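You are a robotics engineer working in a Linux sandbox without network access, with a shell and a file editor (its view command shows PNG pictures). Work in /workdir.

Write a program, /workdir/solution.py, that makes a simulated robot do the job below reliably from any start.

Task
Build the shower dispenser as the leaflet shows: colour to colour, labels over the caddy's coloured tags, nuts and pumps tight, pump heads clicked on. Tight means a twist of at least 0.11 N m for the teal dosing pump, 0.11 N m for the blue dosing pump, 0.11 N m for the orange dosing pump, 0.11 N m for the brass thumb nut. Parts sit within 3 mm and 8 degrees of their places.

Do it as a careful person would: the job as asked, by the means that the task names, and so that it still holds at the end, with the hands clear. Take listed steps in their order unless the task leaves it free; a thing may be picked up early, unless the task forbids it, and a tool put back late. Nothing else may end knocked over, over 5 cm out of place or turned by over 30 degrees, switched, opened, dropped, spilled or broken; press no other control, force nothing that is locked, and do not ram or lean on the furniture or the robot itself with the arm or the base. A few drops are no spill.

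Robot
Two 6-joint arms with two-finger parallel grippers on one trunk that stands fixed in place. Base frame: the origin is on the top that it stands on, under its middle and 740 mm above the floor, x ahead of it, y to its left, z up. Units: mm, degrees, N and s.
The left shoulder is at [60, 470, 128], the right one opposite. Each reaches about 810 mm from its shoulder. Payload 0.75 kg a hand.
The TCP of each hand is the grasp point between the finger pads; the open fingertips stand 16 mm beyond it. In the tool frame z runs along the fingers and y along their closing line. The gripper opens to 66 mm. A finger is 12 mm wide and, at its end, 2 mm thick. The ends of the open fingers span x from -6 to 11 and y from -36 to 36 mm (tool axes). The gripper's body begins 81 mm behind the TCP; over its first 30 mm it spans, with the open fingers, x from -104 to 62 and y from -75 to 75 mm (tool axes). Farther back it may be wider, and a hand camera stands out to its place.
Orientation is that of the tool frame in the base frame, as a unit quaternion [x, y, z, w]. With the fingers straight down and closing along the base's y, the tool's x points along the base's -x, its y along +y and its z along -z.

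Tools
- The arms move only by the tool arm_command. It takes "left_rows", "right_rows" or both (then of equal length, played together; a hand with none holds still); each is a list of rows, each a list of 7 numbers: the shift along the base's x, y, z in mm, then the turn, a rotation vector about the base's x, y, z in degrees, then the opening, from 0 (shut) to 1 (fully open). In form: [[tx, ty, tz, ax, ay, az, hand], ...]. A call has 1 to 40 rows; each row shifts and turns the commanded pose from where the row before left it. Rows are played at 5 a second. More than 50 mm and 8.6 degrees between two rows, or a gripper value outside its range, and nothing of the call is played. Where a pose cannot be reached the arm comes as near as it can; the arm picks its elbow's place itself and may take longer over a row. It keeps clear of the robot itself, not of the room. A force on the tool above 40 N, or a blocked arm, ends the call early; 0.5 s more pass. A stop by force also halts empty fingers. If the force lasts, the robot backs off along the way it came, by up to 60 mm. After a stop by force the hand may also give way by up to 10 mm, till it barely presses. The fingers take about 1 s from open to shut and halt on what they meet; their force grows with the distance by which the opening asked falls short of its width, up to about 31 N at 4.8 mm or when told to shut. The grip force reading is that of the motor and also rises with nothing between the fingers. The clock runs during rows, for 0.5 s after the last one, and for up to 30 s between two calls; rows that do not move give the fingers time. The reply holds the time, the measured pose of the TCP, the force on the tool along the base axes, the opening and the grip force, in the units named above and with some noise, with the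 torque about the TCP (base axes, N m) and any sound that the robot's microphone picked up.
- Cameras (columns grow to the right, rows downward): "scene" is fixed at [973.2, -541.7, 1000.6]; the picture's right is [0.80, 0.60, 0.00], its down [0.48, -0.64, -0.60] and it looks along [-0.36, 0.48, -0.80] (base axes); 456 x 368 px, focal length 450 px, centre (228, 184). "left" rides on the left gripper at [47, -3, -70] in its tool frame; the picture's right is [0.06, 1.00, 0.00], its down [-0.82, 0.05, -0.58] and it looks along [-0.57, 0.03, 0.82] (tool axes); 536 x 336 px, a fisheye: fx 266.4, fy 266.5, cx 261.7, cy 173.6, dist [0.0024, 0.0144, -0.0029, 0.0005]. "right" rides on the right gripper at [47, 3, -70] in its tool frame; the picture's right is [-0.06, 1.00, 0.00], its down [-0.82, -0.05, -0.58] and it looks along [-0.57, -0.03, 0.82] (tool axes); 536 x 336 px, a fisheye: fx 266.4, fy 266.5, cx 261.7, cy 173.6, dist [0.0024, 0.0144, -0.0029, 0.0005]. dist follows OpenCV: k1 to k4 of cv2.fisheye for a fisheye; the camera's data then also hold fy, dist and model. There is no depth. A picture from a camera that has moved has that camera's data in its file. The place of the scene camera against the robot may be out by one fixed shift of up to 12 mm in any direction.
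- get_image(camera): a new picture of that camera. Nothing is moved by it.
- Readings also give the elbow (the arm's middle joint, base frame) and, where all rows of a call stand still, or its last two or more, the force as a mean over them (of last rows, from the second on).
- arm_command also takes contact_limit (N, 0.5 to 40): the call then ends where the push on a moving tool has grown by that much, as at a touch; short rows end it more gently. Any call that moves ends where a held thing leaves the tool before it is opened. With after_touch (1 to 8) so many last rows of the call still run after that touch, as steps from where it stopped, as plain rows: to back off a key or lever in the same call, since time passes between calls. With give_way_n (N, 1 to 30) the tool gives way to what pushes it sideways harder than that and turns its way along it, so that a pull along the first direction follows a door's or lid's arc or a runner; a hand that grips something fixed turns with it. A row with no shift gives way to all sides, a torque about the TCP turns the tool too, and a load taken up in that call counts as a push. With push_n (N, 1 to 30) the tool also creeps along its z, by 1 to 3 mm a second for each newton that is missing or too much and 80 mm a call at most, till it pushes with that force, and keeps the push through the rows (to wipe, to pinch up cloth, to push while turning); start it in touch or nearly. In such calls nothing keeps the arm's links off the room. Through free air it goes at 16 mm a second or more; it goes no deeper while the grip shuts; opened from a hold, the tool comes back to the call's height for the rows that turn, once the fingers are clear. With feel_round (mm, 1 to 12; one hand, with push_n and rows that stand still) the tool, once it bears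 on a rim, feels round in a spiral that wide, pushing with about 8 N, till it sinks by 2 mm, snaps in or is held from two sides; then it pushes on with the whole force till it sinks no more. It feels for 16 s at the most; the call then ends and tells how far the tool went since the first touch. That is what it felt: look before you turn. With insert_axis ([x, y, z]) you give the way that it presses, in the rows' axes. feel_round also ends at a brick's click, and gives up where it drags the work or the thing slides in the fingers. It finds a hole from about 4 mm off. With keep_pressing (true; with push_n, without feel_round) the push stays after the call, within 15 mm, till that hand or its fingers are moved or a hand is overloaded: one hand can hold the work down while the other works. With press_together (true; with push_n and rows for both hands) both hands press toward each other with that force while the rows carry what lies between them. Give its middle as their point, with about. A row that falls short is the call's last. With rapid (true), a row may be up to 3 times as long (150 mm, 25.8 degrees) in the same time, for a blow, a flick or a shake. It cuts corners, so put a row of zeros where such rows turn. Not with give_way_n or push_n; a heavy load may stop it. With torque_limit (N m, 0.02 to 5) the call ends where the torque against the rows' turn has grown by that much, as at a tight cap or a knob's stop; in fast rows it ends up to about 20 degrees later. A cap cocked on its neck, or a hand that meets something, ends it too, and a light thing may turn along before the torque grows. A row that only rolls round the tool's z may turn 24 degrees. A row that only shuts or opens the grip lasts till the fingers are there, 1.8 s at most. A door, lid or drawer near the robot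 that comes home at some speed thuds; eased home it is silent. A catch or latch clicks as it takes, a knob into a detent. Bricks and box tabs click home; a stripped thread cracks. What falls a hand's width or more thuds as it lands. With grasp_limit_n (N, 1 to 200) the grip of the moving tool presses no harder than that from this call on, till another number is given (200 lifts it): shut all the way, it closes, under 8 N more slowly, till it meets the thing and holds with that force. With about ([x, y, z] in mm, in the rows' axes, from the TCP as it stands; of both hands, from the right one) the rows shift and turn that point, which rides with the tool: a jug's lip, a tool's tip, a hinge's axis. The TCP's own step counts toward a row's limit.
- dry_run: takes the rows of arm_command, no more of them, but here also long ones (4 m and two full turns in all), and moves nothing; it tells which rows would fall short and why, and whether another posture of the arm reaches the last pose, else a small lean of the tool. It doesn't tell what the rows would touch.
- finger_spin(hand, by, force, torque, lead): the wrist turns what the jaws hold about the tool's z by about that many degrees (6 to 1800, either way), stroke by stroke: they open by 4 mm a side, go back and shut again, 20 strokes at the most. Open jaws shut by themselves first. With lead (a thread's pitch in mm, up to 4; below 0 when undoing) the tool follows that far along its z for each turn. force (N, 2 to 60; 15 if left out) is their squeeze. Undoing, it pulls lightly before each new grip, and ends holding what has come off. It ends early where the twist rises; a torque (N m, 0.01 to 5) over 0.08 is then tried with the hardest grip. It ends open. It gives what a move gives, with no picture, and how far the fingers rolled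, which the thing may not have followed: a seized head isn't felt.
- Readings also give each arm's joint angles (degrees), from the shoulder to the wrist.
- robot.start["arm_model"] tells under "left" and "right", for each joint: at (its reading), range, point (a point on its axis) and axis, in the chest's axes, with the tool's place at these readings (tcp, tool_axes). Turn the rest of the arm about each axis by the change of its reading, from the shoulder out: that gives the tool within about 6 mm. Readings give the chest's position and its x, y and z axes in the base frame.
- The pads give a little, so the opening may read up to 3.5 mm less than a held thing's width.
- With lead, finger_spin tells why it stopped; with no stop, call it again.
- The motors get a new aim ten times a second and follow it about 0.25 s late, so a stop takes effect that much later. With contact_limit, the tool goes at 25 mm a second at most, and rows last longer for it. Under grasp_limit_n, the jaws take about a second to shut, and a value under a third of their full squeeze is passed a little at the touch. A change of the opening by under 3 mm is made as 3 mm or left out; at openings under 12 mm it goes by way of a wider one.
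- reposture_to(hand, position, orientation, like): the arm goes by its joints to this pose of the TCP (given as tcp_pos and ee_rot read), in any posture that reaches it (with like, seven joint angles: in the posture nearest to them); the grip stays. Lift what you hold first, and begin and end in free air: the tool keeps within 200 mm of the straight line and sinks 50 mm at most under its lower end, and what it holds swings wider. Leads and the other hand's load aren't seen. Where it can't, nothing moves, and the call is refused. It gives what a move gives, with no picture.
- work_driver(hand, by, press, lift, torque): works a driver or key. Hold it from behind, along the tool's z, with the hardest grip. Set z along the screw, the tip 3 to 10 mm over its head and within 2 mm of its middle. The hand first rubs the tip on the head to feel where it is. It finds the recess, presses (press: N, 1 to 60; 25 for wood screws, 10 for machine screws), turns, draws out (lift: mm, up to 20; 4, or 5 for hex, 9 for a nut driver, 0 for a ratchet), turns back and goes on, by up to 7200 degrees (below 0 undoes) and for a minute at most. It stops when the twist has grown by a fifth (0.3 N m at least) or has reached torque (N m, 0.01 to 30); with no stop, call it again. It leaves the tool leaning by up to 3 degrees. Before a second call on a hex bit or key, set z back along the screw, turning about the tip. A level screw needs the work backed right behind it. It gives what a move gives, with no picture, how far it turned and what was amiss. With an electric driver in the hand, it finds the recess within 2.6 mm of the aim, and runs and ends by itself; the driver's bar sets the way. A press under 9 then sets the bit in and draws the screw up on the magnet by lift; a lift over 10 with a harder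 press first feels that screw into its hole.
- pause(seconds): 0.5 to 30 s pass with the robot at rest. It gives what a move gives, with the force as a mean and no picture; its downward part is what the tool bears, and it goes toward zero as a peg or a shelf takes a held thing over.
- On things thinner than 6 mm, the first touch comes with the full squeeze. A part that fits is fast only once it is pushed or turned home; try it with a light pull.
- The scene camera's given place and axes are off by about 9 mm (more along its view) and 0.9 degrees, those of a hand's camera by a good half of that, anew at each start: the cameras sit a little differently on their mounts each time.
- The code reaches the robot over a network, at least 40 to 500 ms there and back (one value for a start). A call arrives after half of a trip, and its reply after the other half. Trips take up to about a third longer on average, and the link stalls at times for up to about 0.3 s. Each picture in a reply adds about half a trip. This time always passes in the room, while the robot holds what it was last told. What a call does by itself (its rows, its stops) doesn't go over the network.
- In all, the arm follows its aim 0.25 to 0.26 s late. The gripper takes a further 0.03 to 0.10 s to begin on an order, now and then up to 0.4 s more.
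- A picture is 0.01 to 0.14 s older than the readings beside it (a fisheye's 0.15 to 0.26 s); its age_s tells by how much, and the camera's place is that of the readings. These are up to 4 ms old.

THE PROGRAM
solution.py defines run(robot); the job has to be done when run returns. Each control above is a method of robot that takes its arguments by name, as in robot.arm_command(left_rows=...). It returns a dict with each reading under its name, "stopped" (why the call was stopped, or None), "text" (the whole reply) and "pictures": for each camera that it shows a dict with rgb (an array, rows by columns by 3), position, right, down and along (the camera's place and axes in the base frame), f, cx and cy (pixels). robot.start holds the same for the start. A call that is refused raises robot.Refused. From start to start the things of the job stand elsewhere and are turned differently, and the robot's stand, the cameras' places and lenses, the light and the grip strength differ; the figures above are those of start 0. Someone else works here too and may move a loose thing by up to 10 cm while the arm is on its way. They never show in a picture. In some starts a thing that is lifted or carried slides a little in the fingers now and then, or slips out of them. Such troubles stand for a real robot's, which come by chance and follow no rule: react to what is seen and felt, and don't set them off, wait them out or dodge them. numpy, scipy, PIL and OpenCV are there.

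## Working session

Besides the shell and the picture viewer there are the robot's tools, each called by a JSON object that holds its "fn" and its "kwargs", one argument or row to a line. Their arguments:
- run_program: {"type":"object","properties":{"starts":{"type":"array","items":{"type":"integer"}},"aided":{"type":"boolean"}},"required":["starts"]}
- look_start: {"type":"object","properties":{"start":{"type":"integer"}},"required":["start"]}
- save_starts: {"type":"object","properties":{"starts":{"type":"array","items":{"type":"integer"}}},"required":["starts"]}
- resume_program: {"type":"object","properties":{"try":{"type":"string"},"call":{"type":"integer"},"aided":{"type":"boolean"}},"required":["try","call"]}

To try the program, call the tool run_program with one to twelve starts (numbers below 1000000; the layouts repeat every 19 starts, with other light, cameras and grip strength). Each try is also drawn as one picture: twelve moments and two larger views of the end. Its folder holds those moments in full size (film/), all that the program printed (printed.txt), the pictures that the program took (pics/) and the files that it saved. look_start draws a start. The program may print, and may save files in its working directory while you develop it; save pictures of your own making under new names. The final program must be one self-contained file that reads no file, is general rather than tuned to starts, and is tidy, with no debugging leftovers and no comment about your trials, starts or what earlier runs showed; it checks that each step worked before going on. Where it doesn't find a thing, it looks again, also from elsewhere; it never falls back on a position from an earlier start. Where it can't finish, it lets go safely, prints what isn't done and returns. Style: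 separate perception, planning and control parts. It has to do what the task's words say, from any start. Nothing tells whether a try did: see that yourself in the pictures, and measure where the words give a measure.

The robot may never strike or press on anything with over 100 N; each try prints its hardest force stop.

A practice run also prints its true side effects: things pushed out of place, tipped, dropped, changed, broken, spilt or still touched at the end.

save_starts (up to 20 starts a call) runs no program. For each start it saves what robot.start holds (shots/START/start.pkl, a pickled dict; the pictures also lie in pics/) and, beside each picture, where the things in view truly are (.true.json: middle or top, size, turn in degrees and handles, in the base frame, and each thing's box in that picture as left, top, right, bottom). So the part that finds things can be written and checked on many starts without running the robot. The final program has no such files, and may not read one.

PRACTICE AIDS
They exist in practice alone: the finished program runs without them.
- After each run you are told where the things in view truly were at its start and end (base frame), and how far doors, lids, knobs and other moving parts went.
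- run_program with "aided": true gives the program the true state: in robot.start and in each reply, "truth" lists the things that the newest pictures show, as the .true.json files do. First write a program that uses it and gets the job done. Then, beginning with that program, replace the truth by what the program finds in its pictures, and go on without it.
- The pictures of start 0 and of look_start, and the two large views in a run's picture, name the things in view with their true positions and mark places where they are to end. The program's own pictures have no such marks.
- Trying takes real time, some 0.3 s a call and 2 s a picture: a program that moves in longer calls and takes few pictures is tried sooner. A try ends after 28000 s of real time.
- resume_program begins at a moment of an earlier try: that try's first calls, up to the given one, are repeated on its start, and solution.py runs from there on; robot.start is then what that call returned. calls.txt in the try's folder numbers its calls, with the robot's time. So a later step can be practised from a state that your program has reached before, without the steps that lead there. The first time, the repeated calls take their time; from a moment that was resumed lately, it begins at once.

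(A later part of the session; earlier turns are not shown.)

```bash
cd /workdir/dev; cat geo.py kin.py shapes.py things.py
```

```text
import collections
import copy
import functools
import itertools
import math
import time

import cv2
import numpy as np
from scipy.spatial.transform import Rotation


class Setback(Exception):
    """A step did not go as planned."""


# ======================================================================================
# Geometry (mm, degrees; a pose is a 4 x 4 matrix)
# ======================================================================================

X, Y, Z = np.eye(3)


def length(v):
    return float(np.linalg.norm(v))


def unit(v):
    return np.asarray(v, float) / max(length(v), 1e-12)


def wrap(angle, period=360.0):
    return (angle + period / 2) % period - period / 2


def azimuth(v):
    return math.degrees(math.atan2(v[1], v[0]))


def angle_between(a, b):
    return math.degrees(math.atan2(length(np.cross(a, b)), float(np.dot(a, b))))


def rot(vector):
    return cv2.Rodrigues(np.radians(np.asarray(vector, float)))[0]


def rotvec(R):
    return np.degrees(Rotation.from_matrix(R).as_rotvec())


def rx(a):
    c, s = math.cos(math.radians(a)), math.sin(math.radians(a))
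    return np.array([[1, 0, 0], [0, c, -s], [0, s, c]])


def ry(a):
    c, s = math.cos(math.radians(a)), math.sin(math.radians(a))
    return np.array([[c, 0, s], [0, 1, 0], [-s, 0, c]])


def rz(a):
    c, s = math.cos(math.radians(a)), math.sin(math.radians(a))
    return np.array([[c, -s, 0], [s, c, 0], [0, 0, 1]])


def pose(R=None, p=(0, 0, 0)):
    T = np.eye(4)
    if R is not None:
        T[:3, :3] = R
    T[:3, 3] = p
    return T


def inv(T):
    return pose(T[:3, :3].T, -T[:3, :3].T @ T[:3, 3])


def apply(T, points):
    return np.asarray(points, float) @ T[:3, :3].T + T[:3, 3]


def shifted(T, step):
    return pose(T[:3, :3], T[:3, 3] + step)


def levelled(T):
    """The upright pose on the table that is nearest to T."""
    return pose(rz(azimuth(T[:, 0])), (T[0, 3], T[1, 3], 0))


def upright(T):
    return abs(T[2, 2]) > 0.99


def twist(x):
    """The pose that shifts by x[:3] and turns by x[3:]."""
    return pose(rot(x[3:]), x[:3])


def untwist(T):
    return np.r_[T[:3, 3], rotvec(T[:3, :3])]


def step_between(A, B):
    """Shift and turn, along the base axes, that lead from pose A to pose B."""
    return np.r_[B[:3, 3] - A[:3, 3], rotvec(B[:3, :3] @ A[:3, :3].T)]


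def stepped(T, step):
    return pose(rot(step[3:]) @ T[:3, :3], T[:3, 3] + step[:3])


def grid(reach, step):
    """Symmetric values from -reach to reach, no more than step apart."""
    n = int(math.ceil(reach / step))
    return np.linspace(-reach, reach, 2 * n + 1)


def spread_about(frame, sigma):
    """Covariance of a twist, where the twists along and about the axes of a frame have these spreads."""
    R, p = frame[:3, :3], frame[:3, 3]
    root = np.block([[R, np.radians(np.cross(p, R.T)).T], [np.zeros((3, 3)), R]]) * sigma
    return root @ root.T


def precision(sigma):
    """Inverse covariance, from a covariance or from six spreads."""
    return np.linalg.inv(sigma) if np.ndim(sigma) == 2 else np.diag(1 / np.square(sigma))
from geo import *
# ======================================================================================
# Kinematics
# ======================================================================================

SIDES = ("left", "right")
SIGN = {"left": -1.0, "right": 1.0}
SHOULDER = {"left": np.array([60.0, 470.0, 128.0]), "right": np.array([60.0, -470.0, 128.0])}
UPPER_ARM = np.array([59.5, 0.0, 300.0])
FOREARM, HAND = 300.0, 199.8
JOINT_LOW = np.array([-150.0, -90.0, 17.0, -125.0, 9.0, -173.0])
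JOINT_HIGH = np.array([150.0, 69.0, 160.0, 125.0, 122.0, 173.0])
FULL_OPENING = 66.0


def chain(side, q):
    """Tool pose, joint axes and a point on each axis, for six joint angles."""
    s, shoulder = SIGN[side], SHOULDER[side]
    turret = rz(s * q[0])
    elbow = shoulder + turret @ ry(q[1]) @ UPPER_ARM
    forearm = turret @ ry(q[1] + q[2])
    wrist = elbow + FOREARM * forearm[:, 2]
    fork = forearm @ rz(s * q[3])
    R = fork @ ry(q[4]) @ rz(s * q[5])
    axes = np.array([s * Z, turret[:, 1], turret[:, 1], s * forearm[:, 2], fork[:, 1], s * R[:, 2]])
    return pose(R, wrist + HAND * R[:, 2]), axes, np.array([shoulder, shoulder, elbow, wrist, wrist, wrist])


def fk(side, q):
    return chain(side, q)[0]


def jacobian(side, q, point=(0, 0, 0)):
    """Shift of a point on the tool (mm) and turn of the tool (degrees) for each degree of each joint."""
    T, axes, points = chain(side, q)
    return np.vstack([np.radians(np.cross(axes, apply(T, point) - points)).T, axes.T])


def weight_torques(side, q):
    """Torque (N m) that the arm's own weight puts on each joint."""
    T, axes, points = chain(side, q)
    masses = [(points[1:3].mean(0), 0.8, 2), (points[2:4].mean(0), 0.75, 3), (apply(T, (-10, 0, -120)), 0.9, 6)]
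    torques = np.zeros(6)
    for centre, mass, joints in masses:
        lever = (centre - points[:joints]) / 1000
        torques[:joints] += 9.81 * mass * (lever[:, 0] * axes[:joints, 1] - lever[:, 1] * axes[:joints, 0])
    return torques


def ik(side, T):
    """Joint angles for a tool pose, or a stack of them, with the elbow up and the wrist not flipped; not-a-number
    where it is out of reach."""
    s = SIGN[side]
    x, y, z = np.moveaxis(T[..., :3, 3] - HAND * T[..., :3, 2] - SHOULDER[side], -1, 0)
    upper, crank = length(UPPER_ARM), math.atan2(UPPER_ARM[0], UPPER_ARM[2])
    c = (x * x + y * y + z * z - upper ** 2 - FOREARM ** 2) / (2 * upper * FOREARM)
    bend = np.arccos(np.where(np.abs(c) > 1, np.nan, c))
    lean = np.arctan2(np.hypot(x, y), z) - np.arctan2(FOREARM * np.sin(bend), upper + FOREARM * c)
    heading, pitch = np.arctan2(y, x)[..., None], (lean + bend)[..., None]
    outward = np.cos(heading) * T[..., 0, :3] + np.sin(heading) * T[..., 1, :3]
    across = np.cos(heading) * T[..., 1, 2:3] - np.sin(heading) * T[..., 0, 2:3]
    under = np.cos(pitch) * outward - np.sin(pitch) * T[..., 2, :3]
    along = np.sin(pitch) * outward + np.cos(pitch) * T[..., 2, :3]
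    return np.degrees(np.stack([s * heading[..., 0], lean - crank, bend + crank, s * np.arctan2(across[..., 0], under[..., 2]),
                                np.arccos(along[..., 2].clip(-1, 1)), s * np.arctan2(along[..., 1], -along[..., 0])], -1))


def within_limits(q, margin=0.0):
    return np.all((q > JOINT_LOW + margin) & (q < JOINT_HIGH - margin), axis=-1)


def joints_near(side, T, q):
    """Joint angles that give the pose T, found from angles close to them."""
    q = np.array(q, float)
    scale = np.array([1, 1, 1, 4, 4, 4.0])
    for _ in range(4):
        J = jacobian(side, q) * scale[:, None]
        q += np.linalg.solve(J.T @ J + 0.003 * np.eye(6), J.T @ (step_between(fk(side, q), T) * scale))
    return q
from kin import *
# ======================================================================================
# Shapes of the things
# ======================================================================================


def circle(radius, centre=(0, 0), sides=32):
    a = np.arange(sides) * 2 * np.pi / sides
    return np.c_[np.cos(a), np.sin(a)] * radius + centre


def rectangle(width, depth, corner=0.0, centre=(0, 0)):
    half = np.array([width, depth]) / 2 - corner
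    arc = np.linspace(0, np.pi / 2, 5) if corner else [0.0]
    return np.array([half * sign + corner * np.array([math.cos(a + k * np.pi / 2), math.sin(a + k * np.pi / 2)])
                     for k, sign in enumerate([(1, 1), (-1, 1), (-1, -1), (1, -1)]) for a in arc]) + centre


def at_height(outline, z):
    return np.c_[outline, np.full(len(outline), z)]


class Shape:
    """A rigid thing: sample points on its edges, convex solids that hide what lies behind them, and rounded
    boxes (centre, half sizes, corner radius) to keep clear of."""

    def __init__(self, spacing):
        self.spacing = spacing
        self.solids, self.boxes, self.outlines, self.samples, self.paints = [], [], [], [], []

    def edge(self, a, b, first, second, paint, drawn=False):
        """An edge between two faces. It shows where it is an outline, or, if drawn, wherever the first face does."""
        a, b = np.asarray(a, float), np.asarray(b, float)
        count = max(1, int(length(b - a) / self.spacing + 0.43))
        for s in (np.arange(count) + 0.5) / count:
            self.samples.append(np.r_[a + s * (b - a), unit(b - a), first, second, drawn])
            self.paints.append(paint)

    def ring(self, corners, face, paint, hole=False):
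        """A closed edge drawn on a face, anticlockwise seen from outside; the paint is inside it, or round a hole."""
        for a, b in zip(corners, np.roll(corners, -1, 0)):
            self.edge(a, b, face, unit(np.cross(b - a, face)) * (-1 if hole else 1), paint, True)

    def loft(self, sections, paint, foot=True, top=True, corner=0.0, solid=True):
        """A convex body through (outline, height) sections. Without foot or top, that rim is left out."""
        rings = [at_height(outline, z) for outline, z in sections]
        n = len(rings[0])
        bands = [[unit(np.cross(lo[(i + 1) % n] - lo[i], hi[i] - lo[i])) for i in range(n)]
                 for lo, hi in zip(rings, rings[1:])]
        planes = [np.r_[-Z, -rings[0][0, 2]], np.r_[Z, rings[-1][0, 2]]]
        for band, lo in zip(bands, rings):
            planes += [np.r_[band[i], band[i] @ lo[i]] for i in range(0, n, 2 if n > 20 else 1)]
        low, high = np.vstack(rings).min(0), np.vstack(rings).max(0)
        if solid:
            self.solids.append((np.array(planes), (low + high) / 2, length(high - low) / 2))
            self.boxes.append(np.r_[(low + high) / 2, (high - low) / 2, corner])
            self.outlines.append(np.vstack(rings))
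        faces = [[-Z] * n] + bands + [[Z] * n]
        for k, i in itertools.product(range(len(rings)), range(n if paint else 0)):
            if (foot or k > 0) and (top or k < len(rings) - 1):
                self.edge(rings[k][i], rings[k][(i + 1) % n], faces[k][i], faces[k + 1][i], paint)
            if k:
                self.edge(rings[k - 1][i], rings[k][i], faces[k][i - 1], faces[k][i], paint)

    def prism(self, outline, z0, z1, paint, **options):
        self.loft([(outline, z0), (outline, z1)], paint, **options)

    def lathe(self, profile, paint, centre=(0, 0), **options):
        widest = max(r for r, _ in profile)
        sides = 32 if widest > 6 else 16
        self.loft([(circle(r, centre, sides), z) for r, z in profile], paint, corner=widest, **options)

    def add(self, other, offset):
        self.samples += [row + np.r_[offset, np.zeros(10)] for row in other.samples]
        self.paints += list(other.paints)
        self.solids += [(np.c_[planes[:, :3], planes[:, 3] + planes[:, :3] @ offset], centre + offset, radius)
                        for planes, centre, radius in other.solids]

    def done(self):
        samples = np.array(self.samples).reshape(-1, 13)
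        self.points, self.tangents, self.first, self.second = (samples[:, k:k + 3] for k in (0, 3, 6, 9))
        self.drawn, self.paints, self.boxes = samples[:, 12] > 0, np.array(self.paints), np.array(self.boxes)
        self.middle = (self.points.min(0) + self.points.max(0)) / 2
        self.radius = np.linalg.norm(self.points - self.middle, axis=1).max()
        return self

    def hides(self, eye, points, shrink=0.4):
        """Which of the points cannot be seen from the eye (both in this shape's frame)."""
        hidden = np.zeros(len(points), bool)
        rays = points - eye
        squares = (rays ** 2).sum(1)
        for planes, centre, radius in self.solids:
            along = np.clip(rays @ (centre - eye) / squares, 0, 1)
            near = np.flatnonzero(((eye + along[:, None] * rays - centre) ** 2).sum(1) < radius ** 2)
            if len(near):
                rate = rays[near] @ planes[:, :3].T
                cut = (planes[:, 3] - shrink - planes[:, :3] @ eye) / np.where(np.abs(rate) < 1e-9, 1e-9, rate)
                hidden[near] |= np.where(rate < 0, cut, 0).max(1) < np.where(rate >= 0, cut, 1).min(1).clip(max=1)
        return hidden
from shapes import *
# The caddy's frame has x along its length and the tags towards -y; labels and nozzles also face their part's -y.

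COLOURS = ("teal", "blue", "orange")
SOCKETS, STUDS = (-66.7, 0.0, 66.7), (-118.9, 118.9)
SOCKET_WIDTH, SOCKET_FLOOR, SOCKET_TOP = 55.2, 8.0, 27.3
BAR_SEAT, BAR_TOP, STUD_TOP, NECK_TOP = 110.0, 116.0, 128.0, 130.0
TUBE_LENGTH, STEM_TOP, TRAY_FLOOR = 86.2, 38.4, 4.0
TAG, LABEL = np.array([0, -SOCKET_WIDTH / 2, 17.5]), np.array([0, -24, 55.0])


def caddy_shape(_):
    s, wall = Shape(5), 3.0
    s.prism(rectangle(265.8, 78.6), 0, SOCKET_FLOOR, "grey", foot=False)
    for x in SOCKETS:
        for sign in (-1, 1):
            out = sign * (SOCKET_WIDTH - wall) / 2
            s.prism(rectangle(SOCKET_WIDTH, wall, 0, (x, out)), SOCKET_FLOOR, SOCKET_TOP, None)
            s.prism(rectangle(wall, SOCKET_WIDTH, 0, (x + out, 0)), SOCKET_FLOOR, SOCKET_TOP, None)
        for size, sign in ((SOCKET_WIDTH, 1), (SOCKET_WIDTH - 2 * wall, -1)):
            corners = rectangle(size, size, 0, (x, 0))
            for a, b in zip(corners, np.roll(corners, -1, 0)):
                face = sign * unit(np.cross(np.r_[b - a, 0], Z))
                s.edge(np.r_[a, SOCKET_TOP], np.r_[b, SOCKET_TOP], Z, face, "dark")
                s.edge(np.r_[a, SOCKET_FLOOR], np.r_[b, SOCKET_FLOOR], face, -Z, "dark")
    for x in STUDS:
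        s.lathe([(5.55, SOCKET_FLOOR), (5.55, BAR_SEAT)], "metal", (x, 0), foot=False)
        s.lathe([(2.3, BAR_SEAT), (2.3, STUD_TOP)], "metal", (x, 0), foot=False)
    return s.done()


def bottle_shape(paint):
    s = Shape(4)
    s.loft([(rectangle(44.2, 44.2, 6.7), 0), (rectangle(48, 48, 8.6), 1.9), (rectangle(48, 48, 8.6), 96),
            (rectangle(42.4, 42.4, 8.6), 100)], paint, corner=8.6)
    s.lathe([(12, 100), (12, 122)], paint, foot=False)
    s.ring(at_height(circle(8.5), 122), Z, "dark")
    return s.done()


def bar_shape(paint):
    s = Shape(5)
    s.prism(rectangle(263.5, 44), 0, 6, None)
    s.ring(at_height(rectangle(263.5, 44), 6), Z, paint)
    for x in SOCKETS:
        s.ring(at_height(circle(13.8, (x, 0), 24), 6), Z, paint, hole=True)
    for x in STUDS:
        s.ring(at_height(circle(4, (x, 0), 12), 6), Z, paint, hole=True)
    return s.done()


def nut_shape(paint):
    s = Shape(2.5)
    s.lathe([(11.4, 0), (12.8, 1.4), (12.8, 14.5), (11.3, 16)], paint)
    return s.done()


def pump_shape(paint):
    s = Shape(3)
    s.lathe([(16.2, 0), (16.2, 17.2), (14.8, 18.6)], paint)
    s.lathe([(5.9, 18.6), (5.9, 29.7)], "white", foot=False)
    s.lathe([(3.4, 29.7), (3.4, STEM_TOP)], "white", foot=False)
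    s.lathe([(2.15, -20.9), (6.4, -16.6), (6.4, 0)], "white", foot=False, top=False)
    s.lathe([(2.15, -TUBE_LENGTH), (2.15, -20.9)], "white", top=False)
    return s.done()


def head_shape(paint):
    s = Shape(2.5)
    s.lathe([(11.5, 0), (11.5, 16.3), (9.8, 18)], paint)
    s.prism(rectangle(7.3, 22.7, 0, (0, -20.35)), 11.2, 15.7, paint)
    return s.done()


def tray_shape(depth, rack):
    s, width, rim = Shape(10), 237.0, 4.0
    s.prism(rectangle(width, depth, 10), 0, 12.7, "grey", solid=False)
    s.prism(rectangle(width, depth), 0, TRAY_FLOOR, None)
    for sign in (-1, 1):
        s.prism(rectangle(width, rim, 0, (0, sign * (depth - rim) / 2)), 0, 13, None)
        s.prism(rectangle(rim, depth, 0, (sign * (width - rim) / 2, 0)), 0, 13, None)
        if rack:
            s.prism(rectangle(rim, 40, 0, (sign * 98, 95)), 0, 93, None)
    if rack:
        s.prism(rectangle(200, 40, 0, (0, 95)), 93, 97, "grey")
    return s.done()


def leaflet_shape(_):
    s, width, foot, top = Shape(12), 427.0, np.array([-93.0, 0.0]), np.array([57.0, 266.0])
    board = np.array([(-width / 2, *foot), (width / 2, *foot), (width / 2, *top), (-width / 2, *top)])
    face = unit(np.cross(board[1] - board[0], board[2] - board[1]))
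    for a, b, paint in zip(board, np.roll(board, -1, 0), ("grey", "grey", "white", "grey")):
        s.edge(a, b, face, unit(np.cross(b - a, face)), paint, drawn=True)
    for k in range(14):
        (y, z), back = foot + (top - foot) * k / 14, 100.0
        s.prism(rectangle(width, back - y, 0, (0, (back + y) / 2)), z, z + top[1] / 14, None)
    s.solids = s.solids[::3]
    return s.done()


PAD_MIDDLE = 2.0
FINGER = np.array([
    # z, then from and to along x, then from and to along y, counted from the pad's face
    (15.4, -1.5, 8.6, 0, 1.6), (-25.6, -15.5, 16.7, 3, 20), (-45, -24, 29, 4, 33), (-81, -36, 29, 8, 50)])


@functools.lru_cache(None)
def finger_shape(opening):
    """The fingers in the tool's frame, with the edges that the hand's own camera sees against the room."""
    s = Shape(3)
    for sign in (-1, 1):
        sections = [(rectangle(x1 - x0, y1 - y0, 0, ((x0 + x1) / 2, sign * (opening + y0 + y1) / 2)), z)
                    for z, x0, x1, y0, y1 in FINGER[::-1]]
        for pair in zip(sections, sections[1:]):
            s.loft(pair, None)
        for a, b, out in (((9, 2.3, 13.8), (16.3, 19.3, -24), 1), ((7.1, 0, 15.4), (0, 0, 15.4), -1),
                          ((-2.1, 0.15, 13.4), (-17.3, 3.74, -35.6), -1)):
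            a, b = ((np.array(p) + Y * opening / 2) * (1, sign, 1) for p in (a, b))
            s.edge(a, b, -Z, out * sign * Y, "dark", drawn=True)
    return s.done()


# ======================================================================================
# The things of the job
# ======================================================================================


# A way to lie: the turn from upright, the height of the heart, the period of the outline's heading, and how likely it is.
Rest = collections.namedtuple("Rest", "turn height period odds")
# A place to take a thing: its height and width, the headings of the tool, the lowest place for the fingertips, a cost.
Grip = collections.namedtuple("Grip", "height width headings lowest cost")


class Kind:
    """What the things of one sort share. The heart is the middle of the main body and bulk its radius; period is the
    turn about z after which a part serves equally well, 0 for a round one."""

    def __init__(self, build, heart, bulk, period, rests, grips=()):
        self.build, self.heart, self.bulk, self.period = build, heart * Z, bulk, period
        self.rests, self.grips = [Rest(*rest) for rest in rests], [Grip(*grip) for grip in grips]


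UPRIGHT, LYING, ALL_ROUND = np.eye(3), ry(-90), range(0, 360, 15)
CADDY = Kind(caddy_shape, 20, 40, 180, [(UPRIGHT, 20, 180, 1)], [(22, SOCKET_WIDTH, (0, 180), 11, 0)])
LEAFLET = Kind(leaflet_shape, 130, 90, 360, [(UPRIGHT, 130, 360, 1)])
PARTS_TRAY = Kind(lambda _: tray_shape(266, True), 12, 90, 360, [(UPRIGHT, 12, 360, 1)])
BOTTLE_TRAY = Kind(lambda _: tray_shape(278, False), 12, 90, 180, [(UPRIGHT, 12, 180, 1)])
BOTTLE = Kind(bottle_shape, 55, 26, 360, [(UPRIGHT, 55, 90, 1), (LYING, 24, 360, 0.9)],
              [(115, 24, ALL_ROUND, 102.5, 0), (84, 48, range(0, 360, 90), 60, 6)])
BAR = Kind(bar_shape, 3, 22, 180, [(UPRIGHT, 15, 180, 1), (UPRIGHT, 3, 180, 0.9)],
           [(3, 44, (0, 180), -5, 0), (5, 44, (0, 180), 1.2, 25)])
NUT = Kind(nut_shape, 8, 12, 0, [(UPRIGHT, 8, 0, 1), (LYING, 12.8, 180, 0.8)], [(10, 25.6, ALL_ROUND, 2.5, 0)])
PUMP = Kind(pump_shape, 9, 15, 0,
            [(ry(-88), 16.5, 360, 1)] + [(ry(tilt - 90), z, 360, 0.9) for tilt, z in ((14, 26), (20, 18), (-10, 17))],
            [(9.5, 32.4, ALL_ROUND, -3, 0), (-13.5, 12.8, ALL_ROUND, -99, 12), (32, 9, ALL_ROUND, -99, 25),
             (-40, 4.3, ALL_ROUND, -99, 25), (-72, 4.3, ALL_ROUND, -99, 32)])
HEAD = Kind(head_shape, 9, 11, 360,
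            [(UPRIGHT, 9, 360, 1), (rx(180), 9, 360, 0.8)] + [(LYING @ rz(roll), 11.5, 360, 0.8) for roll in (-14, 194)],
            [(11.5, 23, [side + off for side in (90, 270) for off in range(-30, 31, 15)], 3, 0)])
PART_KINDS = (BOTTLE, BAR, NUT, PUMP, HEAD)


class Thing:
    """A thing, where it was last seen (T) and, once it is fitted, where it sits in the caddy's frame (seat)."""

    def __init__(self, name, kind, paint=None):
        self.name, self.kind, self.paint, self.shape = name, kind, paint, kind.build(paint)
        self.T = self.seat = None

    def heart(self):
        return apply(self.T, self.kind.heart)


class World:
    def __init__(self):
        self.caddy, self.leaflet = Thing("caddy", CADDY), Thing("leaflet", LEAFLET)
        self.trays = [Thing("parts tray", PARTS_TRAY), Thing("bottle tray", BOTTLE_TRAY)]
        self.bottles = [Thing(f"{c} bottle", BOTTLE, c) for c in COLOURS]
        self.bar = Thing("locking bar", BAR, "metal")
        self.nuts = [Thing(f"{which} nut", NUT, "brass") for which in ("first", "second")]
        self.pumps = [Thing(f"{c} pump", PUMP, c) for c in COLOURS]
        self.heads = [Thing(f"{c} pump head", HEAD, c) for c in COLOURS]
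        self.parts = self.bottles + [self.bar] + self.pumps + self.heads + self.nuts
        self.socket = {}

    def things(self, *without):
        every = [self.caddy, self.leaflet] + self.trays + self.parts
        return [t for t in every if t.T is not None and t not in without]

    def placed(self, *without):
        return [(t.shape, t.T) for t in self.things(*without)]

    def fitted(self):
        return [t for t in self.parts if t.seat is not None]

    def assembly(self):
        """The shape of the caddy with all that is fitted to it."""
        whole = Shape(5)
        whole.add(self.caddy.shape, np.zeros(3))
        for part in self.fitted():
            whole.add(part.shape, part.seat)
        return whole.done()

    def put_caddy(self, T):
        self.caddy.T = T
        for part in self.fitted():
            part.T = T @ pose(p=part.seat)

    def floor(self, point):
        return TRAY_FLOOR * any(np.all(np.abs(apply(inv(t.T), point)[:2]) < t.shape.boxes[0, 3:5])
                                for t in self.trays if t.T is not None)

    def resting(self, kind, rest, point, heading):
        """The pose of a thing that lies in this way with its heart over the point."""
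        floor = self.floor((point[0], point[1], 0)) if kind in PART_KINDS else 0.0
        return pose(rz(heading) @ rest.turn, (point[0], point[1], floor + rest.height)) @ pose(p=-kind.heart)

    def taken(self, point, margin):
        """Whether a point lies in the main body of a part that has been found."""
        return any(np.all(np.abs(apply(inv(t.T), point) - t.shape.boxes[0, :3]) < t.shape.boxes[0, 3:6] + margin)
                   for t in self.parts if t.T is not None)
```

```bash
cd /workdir/dev; cat room.py camera.py calib.py
```

```text
from things import *
# ======================================================================================
# Clearance
# ======================================================================================

BODY = np.array(
    [(x, y, -103, 22) for x in (-23, 23) for y in (-53, -27, 0, 27, 53)]
    + [(x, y, -84, 3) for x in (-42, 0, 42) for y in (-72, -36, 36, 72)]
    + [(47, 0, -76, 18), (42, 0, -105, 22), (0, 0, -145, 45), (0, 0, -200, 48), (-55, 0, -103, 22)]
    + [(-82, y, z, 22) for y in (-6, 6) for z in (-103, -120)] + [(-100, y, -85, 4) for y in (-21, 21)], float)


@functools.lru_cache(None)
def finger_spheres(opening):
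    """Small spheres (centre and radius, tool frame) over the surface of the fingers."""
    spheres = []
    for z in (15.5, 10, 4, -4, -14, -26, -40, -55, -70):
        x0, x1, y0, y1 = (np.interp(-z, -FINGER[:, 0], FINGER[:, k]) for k in (1, 2, 3, 4))
        radius = np.interp(z, (-70, 0, 16), (4, 1, 0.5))
        spheres += [(x, sign * (opening / 2 + y), z, radius) for sign in (-1, 1) for x in np.linspace(x0 - 1, x1 + 1, 3)
                    for y in (y0 + radius, y1)]
    return np.array(spheres)


@functools.lru_cache(None)
def shape_spheres(shape):
    _, first = np.unique(np.round(shape.points / 9), axis=0, return_index=True)
    return np.c_[shape.points[first], np.ones(len(first))]


def moved(T, spheres):
    return np.c_[apply(T, spheres[:, :3]), spheres[:, 3]]


class Room:
    """The table and some placed shapes, to keep clear of."""

    FAR = 25.0

    def __init__(self, placed, table=0.0):
        boxes = np.vstack([shape.boxes for shape, _ in placed])
        self.axes = np.vstack([np.tile(T[:3, :3], (len(shape.boxes), 1, 1)) for shape, T in placed])
        self.centres = np.vstack([apply(T, shape.boxes[:, :3]) for shape, T in placed])
        self.half, self.corner, self.table = boxes[:, 3:6], boxes[:, 6:], table

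    def distances(self, points, near=slice(None)):
        """Distance of each point (columns) from each box (rows)."""
        out = np.abs((points - self.centres[near, None]) @ self.axes[near]) - self.half[near, None]
        corner = self.corner[near]
        a, b = out[..., 0] + corner, out[..., 1] + corner
        flat = np.hypot(np.maximum(a, 0), np.maximum(b, 0)) + np.minimum(np.maximum(a, b), 0) - corner
        return np.hypot(np.maximum(flat, 0), np.maximum(out[..., 2], 0)) + np.minimum(np.maximum(flat, out[..., 2]), 0)

    def gap(self, spheres):
        points, radii = spheres[:, :3], spheres[:, 3]
        middle = points.mean(0)
        near = self.distances(middle[None])[:, 0] < (np.linalg.norm(points - middle, axis=1) + radii).max() + self.FAR
        least = min(self.FAR, (points[:, 2] - radii).min() - self.table)
        return min(least, (self.distances(points, near) - radii).min()) if near.any() else least

    def hand_gap(self, T, opening):
        return min(self.gap(moved(T, finger_spheres(round(opening)))), self.gap(moved(T, BODY)) - 3)

    def arm_gap(self, side, q, T, opening):
        """Clearance of the hand and the forearm, from the room and from each other."""
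        elbow, wrist = chain(side, q)[2][2:4]
        forearm = np.c_[np.linspace(wrist, elbow, 7), np.full(7, 42.0)]
        block = np.linalg.norm(forearm[1:, :3] - apply(T, (-82, 0, -120)), axis=1).min() - 60
        return min(self.hand_gap(T, opening), self.gap(forearm), block)
from room import *
# ======================================================================================
# Perception: pictures, and fitting shapes to their edges
# ======================================================================================

HUES = {"teal": unit((-0.93, -0.21)), "blue": unit((-0.6, 0.47)), "orange": unit((0.25, -1.0)), "brass": unit((0.25, -1.0))}
OPPONENTS = {"teal": (-1, 0.8, 0.2), "blue": (-0.8, -0.2, 1), "orange": (0.6, 0.4, -1)}


def paintness(paint, rgb):
    """A measure, nearly free of exposure, that is higher on this paint than on what usually surrounds it."""
    red, green, blue = np.moveaxis(np.log(rgb + 12), -1, 0)
    if paint in HUES:
        (u, v), a, b = HUES[paint], red - green, blue - green
        return np.maximum(a * u + b * v - np.abs(a * v - b * u), 0)
    if paint == "white":
        return np.minimum(np.minimum(red, green), blue)
    if paint in ("dark", "metal"):
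        return -np.maximum(np.maximum(red, green), blue)
    return 1.5 * (blue - red)


def sample(image, pixels):
    """Bilinear samples of an image at an array of pixels (rows x columns x 2)."""
    pixels = np.asarray(pixels, np.float32)
    return cv2.remap(image, pixels[..., 0], pixels[..., 1], cv2.INTER_LINEAR, borderMode=cv2.BORDER_REPLICATE)


class View:
    """One picture, its lens, and the place of its camera."""

    def __init__(self, picture):
        self.rgb = np.asarray(picture["rgb"], np.float32)
        self.height, self.width = self.rgb.shape[:2]
        self.focal = np.array([picture["f"], picture.get("fy", picture["f"])], float)
        self.centre = np.array([picture["cx"], picture["cy"]], float) - 0.5
        self.dist = np.asarray(picture["dist"], float) if picture.get("model") == "fisheye" else None
        axes = np.array([picture["right"], picture["down"], picture["along"]], float).T
        self.given = self.camera = pose(Rotation.from_matrix(axes).as_matrix(), picture["position"])
        self.doubt = (0.4, 0.15)
        self.usable = np.ones((self.height, self.width), bool)
        self.cache = {}

    def bend(self, angle):
        k, a = self.dist.tolist(), angle ** 2
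        return angle * (1 + a * (k[0] + a * (k[1] + a * (k[2] + a * k[3]))))

    def project(self, points):
        """Pixels of points given in the camera's frame."""
        flat, depth = points[..., :2], points[..., 2:]
        if self.dist is None:
            scaled = flat / np.maximum(depth, 1e-3)
        else:
            off = np.sqrt(flat[..., :1] ** 2 + flat[..., 1:] ** 2 + 1e-12)
            scaled = flat * (self.bend(np.arctan2(off, depth)) / off)
        return scaled * self.focal.astype(points.dtype) + self.centre.astype(points.dtype)

    def pixels_of(self, points):
        return self.project(apply(inv(self.camera), points))

    def blank(self, bodies):
        """Leaves out the lens's dark corners, and convex bodies given by their corners in the camera's frame."""
        mask = cv2.circle(np.zeros((self.height, self.width), np.uint8), tuple(self.centre.astype(int)), 298, 1, -1)
        for corners in bodies:
            points = np.linspace(corners, np.roll(corners, len(corners) // 2, 0), 5).reshape(-1, 3)
            cv2.fillConvexPoly(mask, cv2.convexHull(np.round(self.project(points)).astype(np.int32)), 0)
        self.usable = cv2.erode(mask, np.ones((7, 7), np.uint8)) > 0

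    def unblanked(self):
        view = copy.copy(self)
        view.usable, view.cache = np.ones_like(self.usable), {}
        return view

    def sees(self, pixels):
        u, v = np.round(pixels[..., 0]).astype(int), np.round(pixels[..., 1]).astype(int)
        inside = (u >= 2) & (v >= 2) & (u < self.width - 2) & (v < self.height - 2)
        return inside & self.usable[v.clip(0, self.height - 1), u.clip(0, self.width - 1)]

    def painted(self, paint, blur):
        if (paint, blur) not in self.cache:
            plain = paintness(paint, cv2.GaussianBlur(self.rgb, (0, 0), 0.7))
            self.cache[paint, blur] = cv2.GaussianBlur(plain.astype(np.float32), (0, 0), blur)
        return self.cache[paint, blur]

    def slopes(self, paint, blur):
        """Per pixel, the direction in which the paint fades (shorter where faint), and whether the pixel counts."""
        if (paint, blur, "slopes") not in self.cache:
            level = self.painted(paint, blur)
            slope = np.dstack([cv2.Sobel(level, cv2.CV_32F, 1, 0), cv2.Sobel(level, cv2.CV_32F, 0, 1)]) / -8
            slope /= np.sqrt((slope ** 2).sum(2, keepdims=True) + (0.05 / blur) ** 2)
            counts = np.pad(self.usable[2:-2, 2:-2], 2)[..., None].astype(np.float32)
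            self.cache[paint, blur, "slopes"] = np.dstack([slope * counts, counts])
        return self.cache[paint, blur, "slopes"]


def visible_edges(view, shape, T, others=(), in_picture=True):
    """Index, pixel and outward pixel normal of the edge samples that show with the shape at T (camera frame).
    The others are (shape, pose) pairs, also in the camera's frame, that may stand in the way."""
    eye = inv(T)[:3, 3]
    to_eye = eye - shape.points
    first, second = (shape.first * to_eye).sum(1) > 0, (shape.second * to_eye).sum(1) > 0
    index = np.flatnonzero(np.where(shape.drawn, first, first != second))
    if in_picture:
        index = index[view.sees(view.project(apply(T, shape.points[index])))]
    index = index[~shape.hides(eye, shape.points[index])]
    for other, place in others:
        back = inv(place)
        index = index[~other.hides(back[:3, 3], apply(back @ T, shape.points[index]))]
    points = shape.points[index]
    pixels = view.project(apply(T, points))
    along = view.project(apply(T, points + 0.1 * shape.tangents[index])) - pixels
    normals = np.c_[along[:, 1], -along[:, 0]] / np.maximum(np.linalg.norm(along, axis=1, keepdims=True), 1e-9)
    out = shape.second[index] + shape.first[index] * ~shape.drawn[index, None]
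    outward = view.project(apply(T, points + 0.1 * out)) - pixels
    return index, pixels, normals * np.where((outward * normals).sum(1) < 0, -1, 1)[:, None]


def match_shifts(view, shape, T, shifts, step, others=(), most=90):
    """For the shape at T moved by each shift (camera frame): the summed agreement of its outline with the picture,
    and the number of samples that count."""
    index, _, normals = visible_edges(view, shape, T, others, in_picture=False)
    chosen = np.linspace(0, len(index) - 1, min(most, len(index))).astype(int)
    wanted = 0.5 * step * view.focal[0] / length(apply(T, shape.middle))
    blur = min((1.0, 1.5, 2.2, 3.3, 5.0, 7.5), key=lambda b: abs(math.log(b / wanted)))
    total, count = np.zeros(len(shifts)), np.zeros(len(shifts))
    for paint in set(shape.paints[index[chosen]]):
        part = chosen[shape.paints[index[chosen]] == paint]
        points = apply(T, shape.points[index[part]]).astype(np.float32) + shifts.astype(np.float32)[:, None]
        found = sample(view.slopes(paint, blur), view.project(points))
        agreement = found[..., 0] * normals[part, 0] + found[..., 1] * normals[part, 1]
        across = found[..., 0] * normals[part, 1] - found[..., 1] * normals[part, 0]
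        total += (agreement ** 2 - across ** 2 if paint == "metal" else agreement * np.abs(agreement)).sum(1)
        count += found[..., 2].sum(1)
    return total / max(len(chosen), 1), count / max(len(chosen), 1)


def edge_offsets(view, pixels, normals, paints, spread):
    """How far along each normal the picture shows the edge (pixels), and how far that is to be believed (0 to 1)."""
    steps = grid(math.ceil(2.5 * spread + 3), 0.5)
    line = pixels[:, None] + steps[:, None] * normals[:, None]
    sideways = normals[:, None, ::-1] * (1, -1)
    colour = sum(sample(view.rgb, line + k * sideways) for k in (-1, 0, 1)) / 3
    light = (colour / 255) ** 1.4
    rise = np.linalg.norm(light[:, 4:-2] - light[:, 2:-4], axis=2)
    clear = np.linalg.norm(np.log((colour[:, 6:] + 25) / (colour[:, :-6] + 25)), axis=2)
    for paint in set(paints) - {"metal"}:
        part = paints == paint
        level = paintness(paint, colour[part])
        clear[part] = np.minimum(clear[part], 2 * (level[:, :-6] - level[:, 6:]))
        if paint in HUES:
            level = colour[part] @ OPPONENTS[paint] if paint in OPPONENTS else level
            rise[part] = np.maximum(level[:, 2:-4] - level[:, 4:-2], 0)
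    before, here, after = rise[:, :-2], rise[:, 1:-1], rise[:, 2:]
    peak = (here > before) & (here >= after)
    places = steps[4:-4] + 0.25 * np.clip((before - after) / np.minimum(before - 2 * here + after, -1e-9), -2, 2)
    odds = peak * np.clip((clear[:, 1:-1] - 0.04) / 0.25, 0, 1.5) * np.exp(-0.5 * (places / spread) ** 2)
    odds *= np.sqrt(here / np.maximum(cv2.dilate(here, np.ones((1, 9))), 1e-9))
    rows, best = np.arange(len(odds)), odds.argmax(1)
    return places[rows, best], odds[rows, best] / (odds.sum(1) + 0.1)


class Sighting:
    """What one picture tells of a shape's pose in the camera's frame: a quadratic in a twist of the pose T."""

    def __init__(self, view, T, information, pull, quality, count):
        self.view, self.T, self.information, self.pull = view, T, information, pull
        self.quality, self.count = quality, count

    def equations(self, shift, turn):
        """Rows A and values b with A @ twist = b at unit noise, where the camera's place is doubtful by so much."""
        eye = inv(self.T)[:3, 3]
        swing = np.vstack([np.radians(np.cross(eye, np.eye(3))).T, np.eye(3)]) * turn
        doubt = np.diag([shift ** 2] * 3 + [0] * 3) + swing @ swing.T
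        soften = np.linalg.inv(np.eye(6) + self.information @ doubt)
        values, vectors = np.linalg.eigh(soften @ self.information)
        root = np.sqrt(np.maximum(values, 1e-9))
        return root[:, None] * vectors.T, vectors.T @ soften @ self.pull / root


def sight(view, shape, guess, sigma, spread=4.0, others=(), start=None):
    """Fits a shape to the edges of one picture. The pose (camera frame) is believed to lie within sigma, a twist in
    the shape's own frame, of the guess; the search begins at start, up to spread pixels off."""
    T = guess if start is None else start
    prior, swell = np.pad(precision(sigma), (0, 1)), 0.0
    prior[6, 6] = 1 / 0.3 ** 2
    for width in np.r_[np.geomspace(spread, 0.9, 3 + int(3 * math.log(spread))), 0.8, 0.8]:
        index, pixels, normals = visible_edges(view, shape, T, others)
        if len(index) < 8:
            return None
        offsets, belief = edge_offsets(view, pixels + swell * normals, normals, shape.paints[index], width)
        points = shape.points[index]
        moved = [view.project(apply(T @ twist(0.01 * e), points)) for e in np.eye(6)]
        A = np.array([((m - pixels) * normals).sum(1) / 0.01 for m in moved] + [np.ones(len(index))]).T
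        weights = belief / (0.4 * width) ** 2 / max(1.0, belief.sum() / 30)
        H, g = A.T @ (A * weights[:, None]), A.T @ (weights * offsets)
        x = np.linalg.solve(H + prior, g - prior @ np.r_[untwist(inv(guess) @ T), swell])
        last, last_swell, T, swell = T, swell, T @ twist(x[:6]), swell + x[6]
    share = H[:6, 6] / (H[6, 6] + prior[6, 6])
    quality = np.mean(np.minimum(belief / 0.7, 1) * (np.abs(offsets - A @ x) < 0.9))
    seen = Sighting(view, last, H[:6, :6] - np.outer(share, H[6, :6]),
                    g[:6] - share * (g[6] - prior[6, 6] * last_swell), quality, len(index))
    seen.fitted = T
    return seen
from camera import *
# ======================================================================================
# Perception: where hands, cameras and things truly are
# ======================================================================================


class ArmModel:
    """Turns joint readings into true poses. Its errors are the joints' offsets, their flex under weight, a twist of
    the shoulder, the lengths of the two long links, and a twist of the camera on its mount."""

    SIGMA = np.r_[1.5, 1.5, 2, 3, 3, 5,  1e-3, 0.03, 0.15, 0.3, 0.3, 0.4,  4, 4, 2, 0.2, 0.2, 1e-3,  1, 1,
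                  4, 4, 7, 0.4, 0.4, 0.4]

    def __init__(self, side, mount):
        self.side, self.given_mount = side, mount
        self.errors = np.zeros(len(self.SIGMA))

    def tool(self, q, errors=None, weight=None):
        e = self.errors if errors is None else errors
        weight = weight_torques(self.side, q) if weight is None else weight
        T, _, points = chain(self.side, q + e[:6] + e[6:12] * weight)
        T = shifted(T, e[18] * unit(points[2] - points[1]) + e[19] * unit(points[3] - points[2]) - points[0])
        return shifted(twist(e[12:18]) @ T, points[0])

    def mount(self, errors=None):
        return self.given_mount @ twist((self.errors if errors is None else errors)[20:])

    def camera(self, view, errors=None):
        return self.tool(view.joints, errors, view.weight) @ self.mount(errors)

    def rough_joints(self, T):
        """Joint readings for a tool pose, or a stack of them, leaving out the smaller errors."""
        shoulder = pose(p=SHOULDER[self.side])
        return ik(self.side, shoulder @ inv(shoulder @ twist(self.errors[12:18])) @ T) - self.errors[:6]

    def joints_for(self, T):
        """Joint readings at which the tool truly has the pose T; None if it is out of reach."""
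        q = self.rough_joints(T)
        for _ in range(2 if within_limits(q) else 0):
            q += np.linalg.solve(jacobian(self.side, q), step_between(self.tool(q), T))
        return q if within_limits(q) else None


class SceneModel:
    """The fixed camera; its errors are a twist of its given place."""

    SIGMA = np.array([10, 10, 15, 0.8, 0.8, 0.8])

    def __init__(self):
        self.errors = np.zeros(6)

    def camera(self, view, errors=None):
        return view.given @ twist(self.errors if errors is None else errors)


def small_twists(poses):
    turns = poses[:, [2, 0, 1], [1, 2, 0]] - poses[:, [1, 2, 0], [2, 0, 1]]
    return np.c_[poses[:, :3, 3], np.degrees(turns / 2)]


def calibrate(models, groups):
    """Sets the models' errors so that all sightings agree, and returns the things' poses. A group is (guess, sigma,
    sightings) of one thing that stood still; without a guess, the sightings are of the fingers."""
    sizes = [len(m.errors) for m in models] + [6] * len(groups)
    spans = [slice(end - size, end) for size, end in zip(sizes, np.cumsum(sizes))]
    sigma = np.concatenate([m.SIGMA for m in models] + [s for _, s, _ in groups])
    x = np.concatenate([m.errors for m in models] + [np.zeros(6 * len(groups))])
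    links = [(s, guess, spans[models.index(s.view.model)], span, s.equations(0.25, 0.08))
             for (guess, _, seen), span in zip(groups, spans[len(models):]) for s in seen]
    for tolerance in (1000, 100, 30, 10, 5, 4, 4):
        H, g, eyes = np.diag(1 / sigma ** 2), x / sigma ** 2, {}
        for s, guess, own, thing, (A, b) in links:
            model, key = s.view.model, (id(s.view), guess is None)
            if key not in eyes:
                nudged = x[own] + 0.01 * np.eye(len(x[own]) + 1, len(x[own]), -1)
                eyes[key] = np.array([inv(model.mount(e) if guess is None else model.camera(s.view, e)) for e in nudged])
            seen = eyes[key] if guess is None else eyes[key] @ guess @ twist(x[thing])
            r = A @ untwist(inv(s.T) @ seen[0]) - b
            J = np.zeros((6, len(x)))
            J[:, own] = A @ small_twists(inv(seen[0]) @ seen[1:]).T / 0.01
            J[:, thing] = 0 if guess is None else A
            s.misfit = length(r)
            weight = 1 / (1 + r @ r / tolerance ** 2)
            H, g = H + weight * J.T @ J, g + weight * J.T @ r
        x -= np.linalg.solve(H, g)
    for model, span in zip(models, spans):
        model.errors = x[span]
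    return [None if guess is None else guess @ twist(x[span]) for (guess, _, _), span in zip(groups, spans[len(models):])]


def fuse(guess, sigma, sightings):
    """The pose of a thing, believed to lie within sigma of the guess, from sightings by cameras of known place."""
    T, prior = guess, precision(sigma)
    equations = [s.equations(*s.view.doubt) for s in sightings]
    for tolerance in (100, 10, 4, 4):
        H, g = prior.copy(), prior @ untwist(inv(guess) @ T)
        for s, (A, b) in zip(sightings, equations):
            r = A @ untwist(inv(s.view.camera @ s.T) @ T) - b
            s.misfit = length(r)
            weight = 1 / (1 + r @ r / tolerance ** 2)
            H, g = H + weight * A.T @ A, g + weight * A.T @ r
        T = T @ twist(-np.linalg.solve(H, g))
    return T
```

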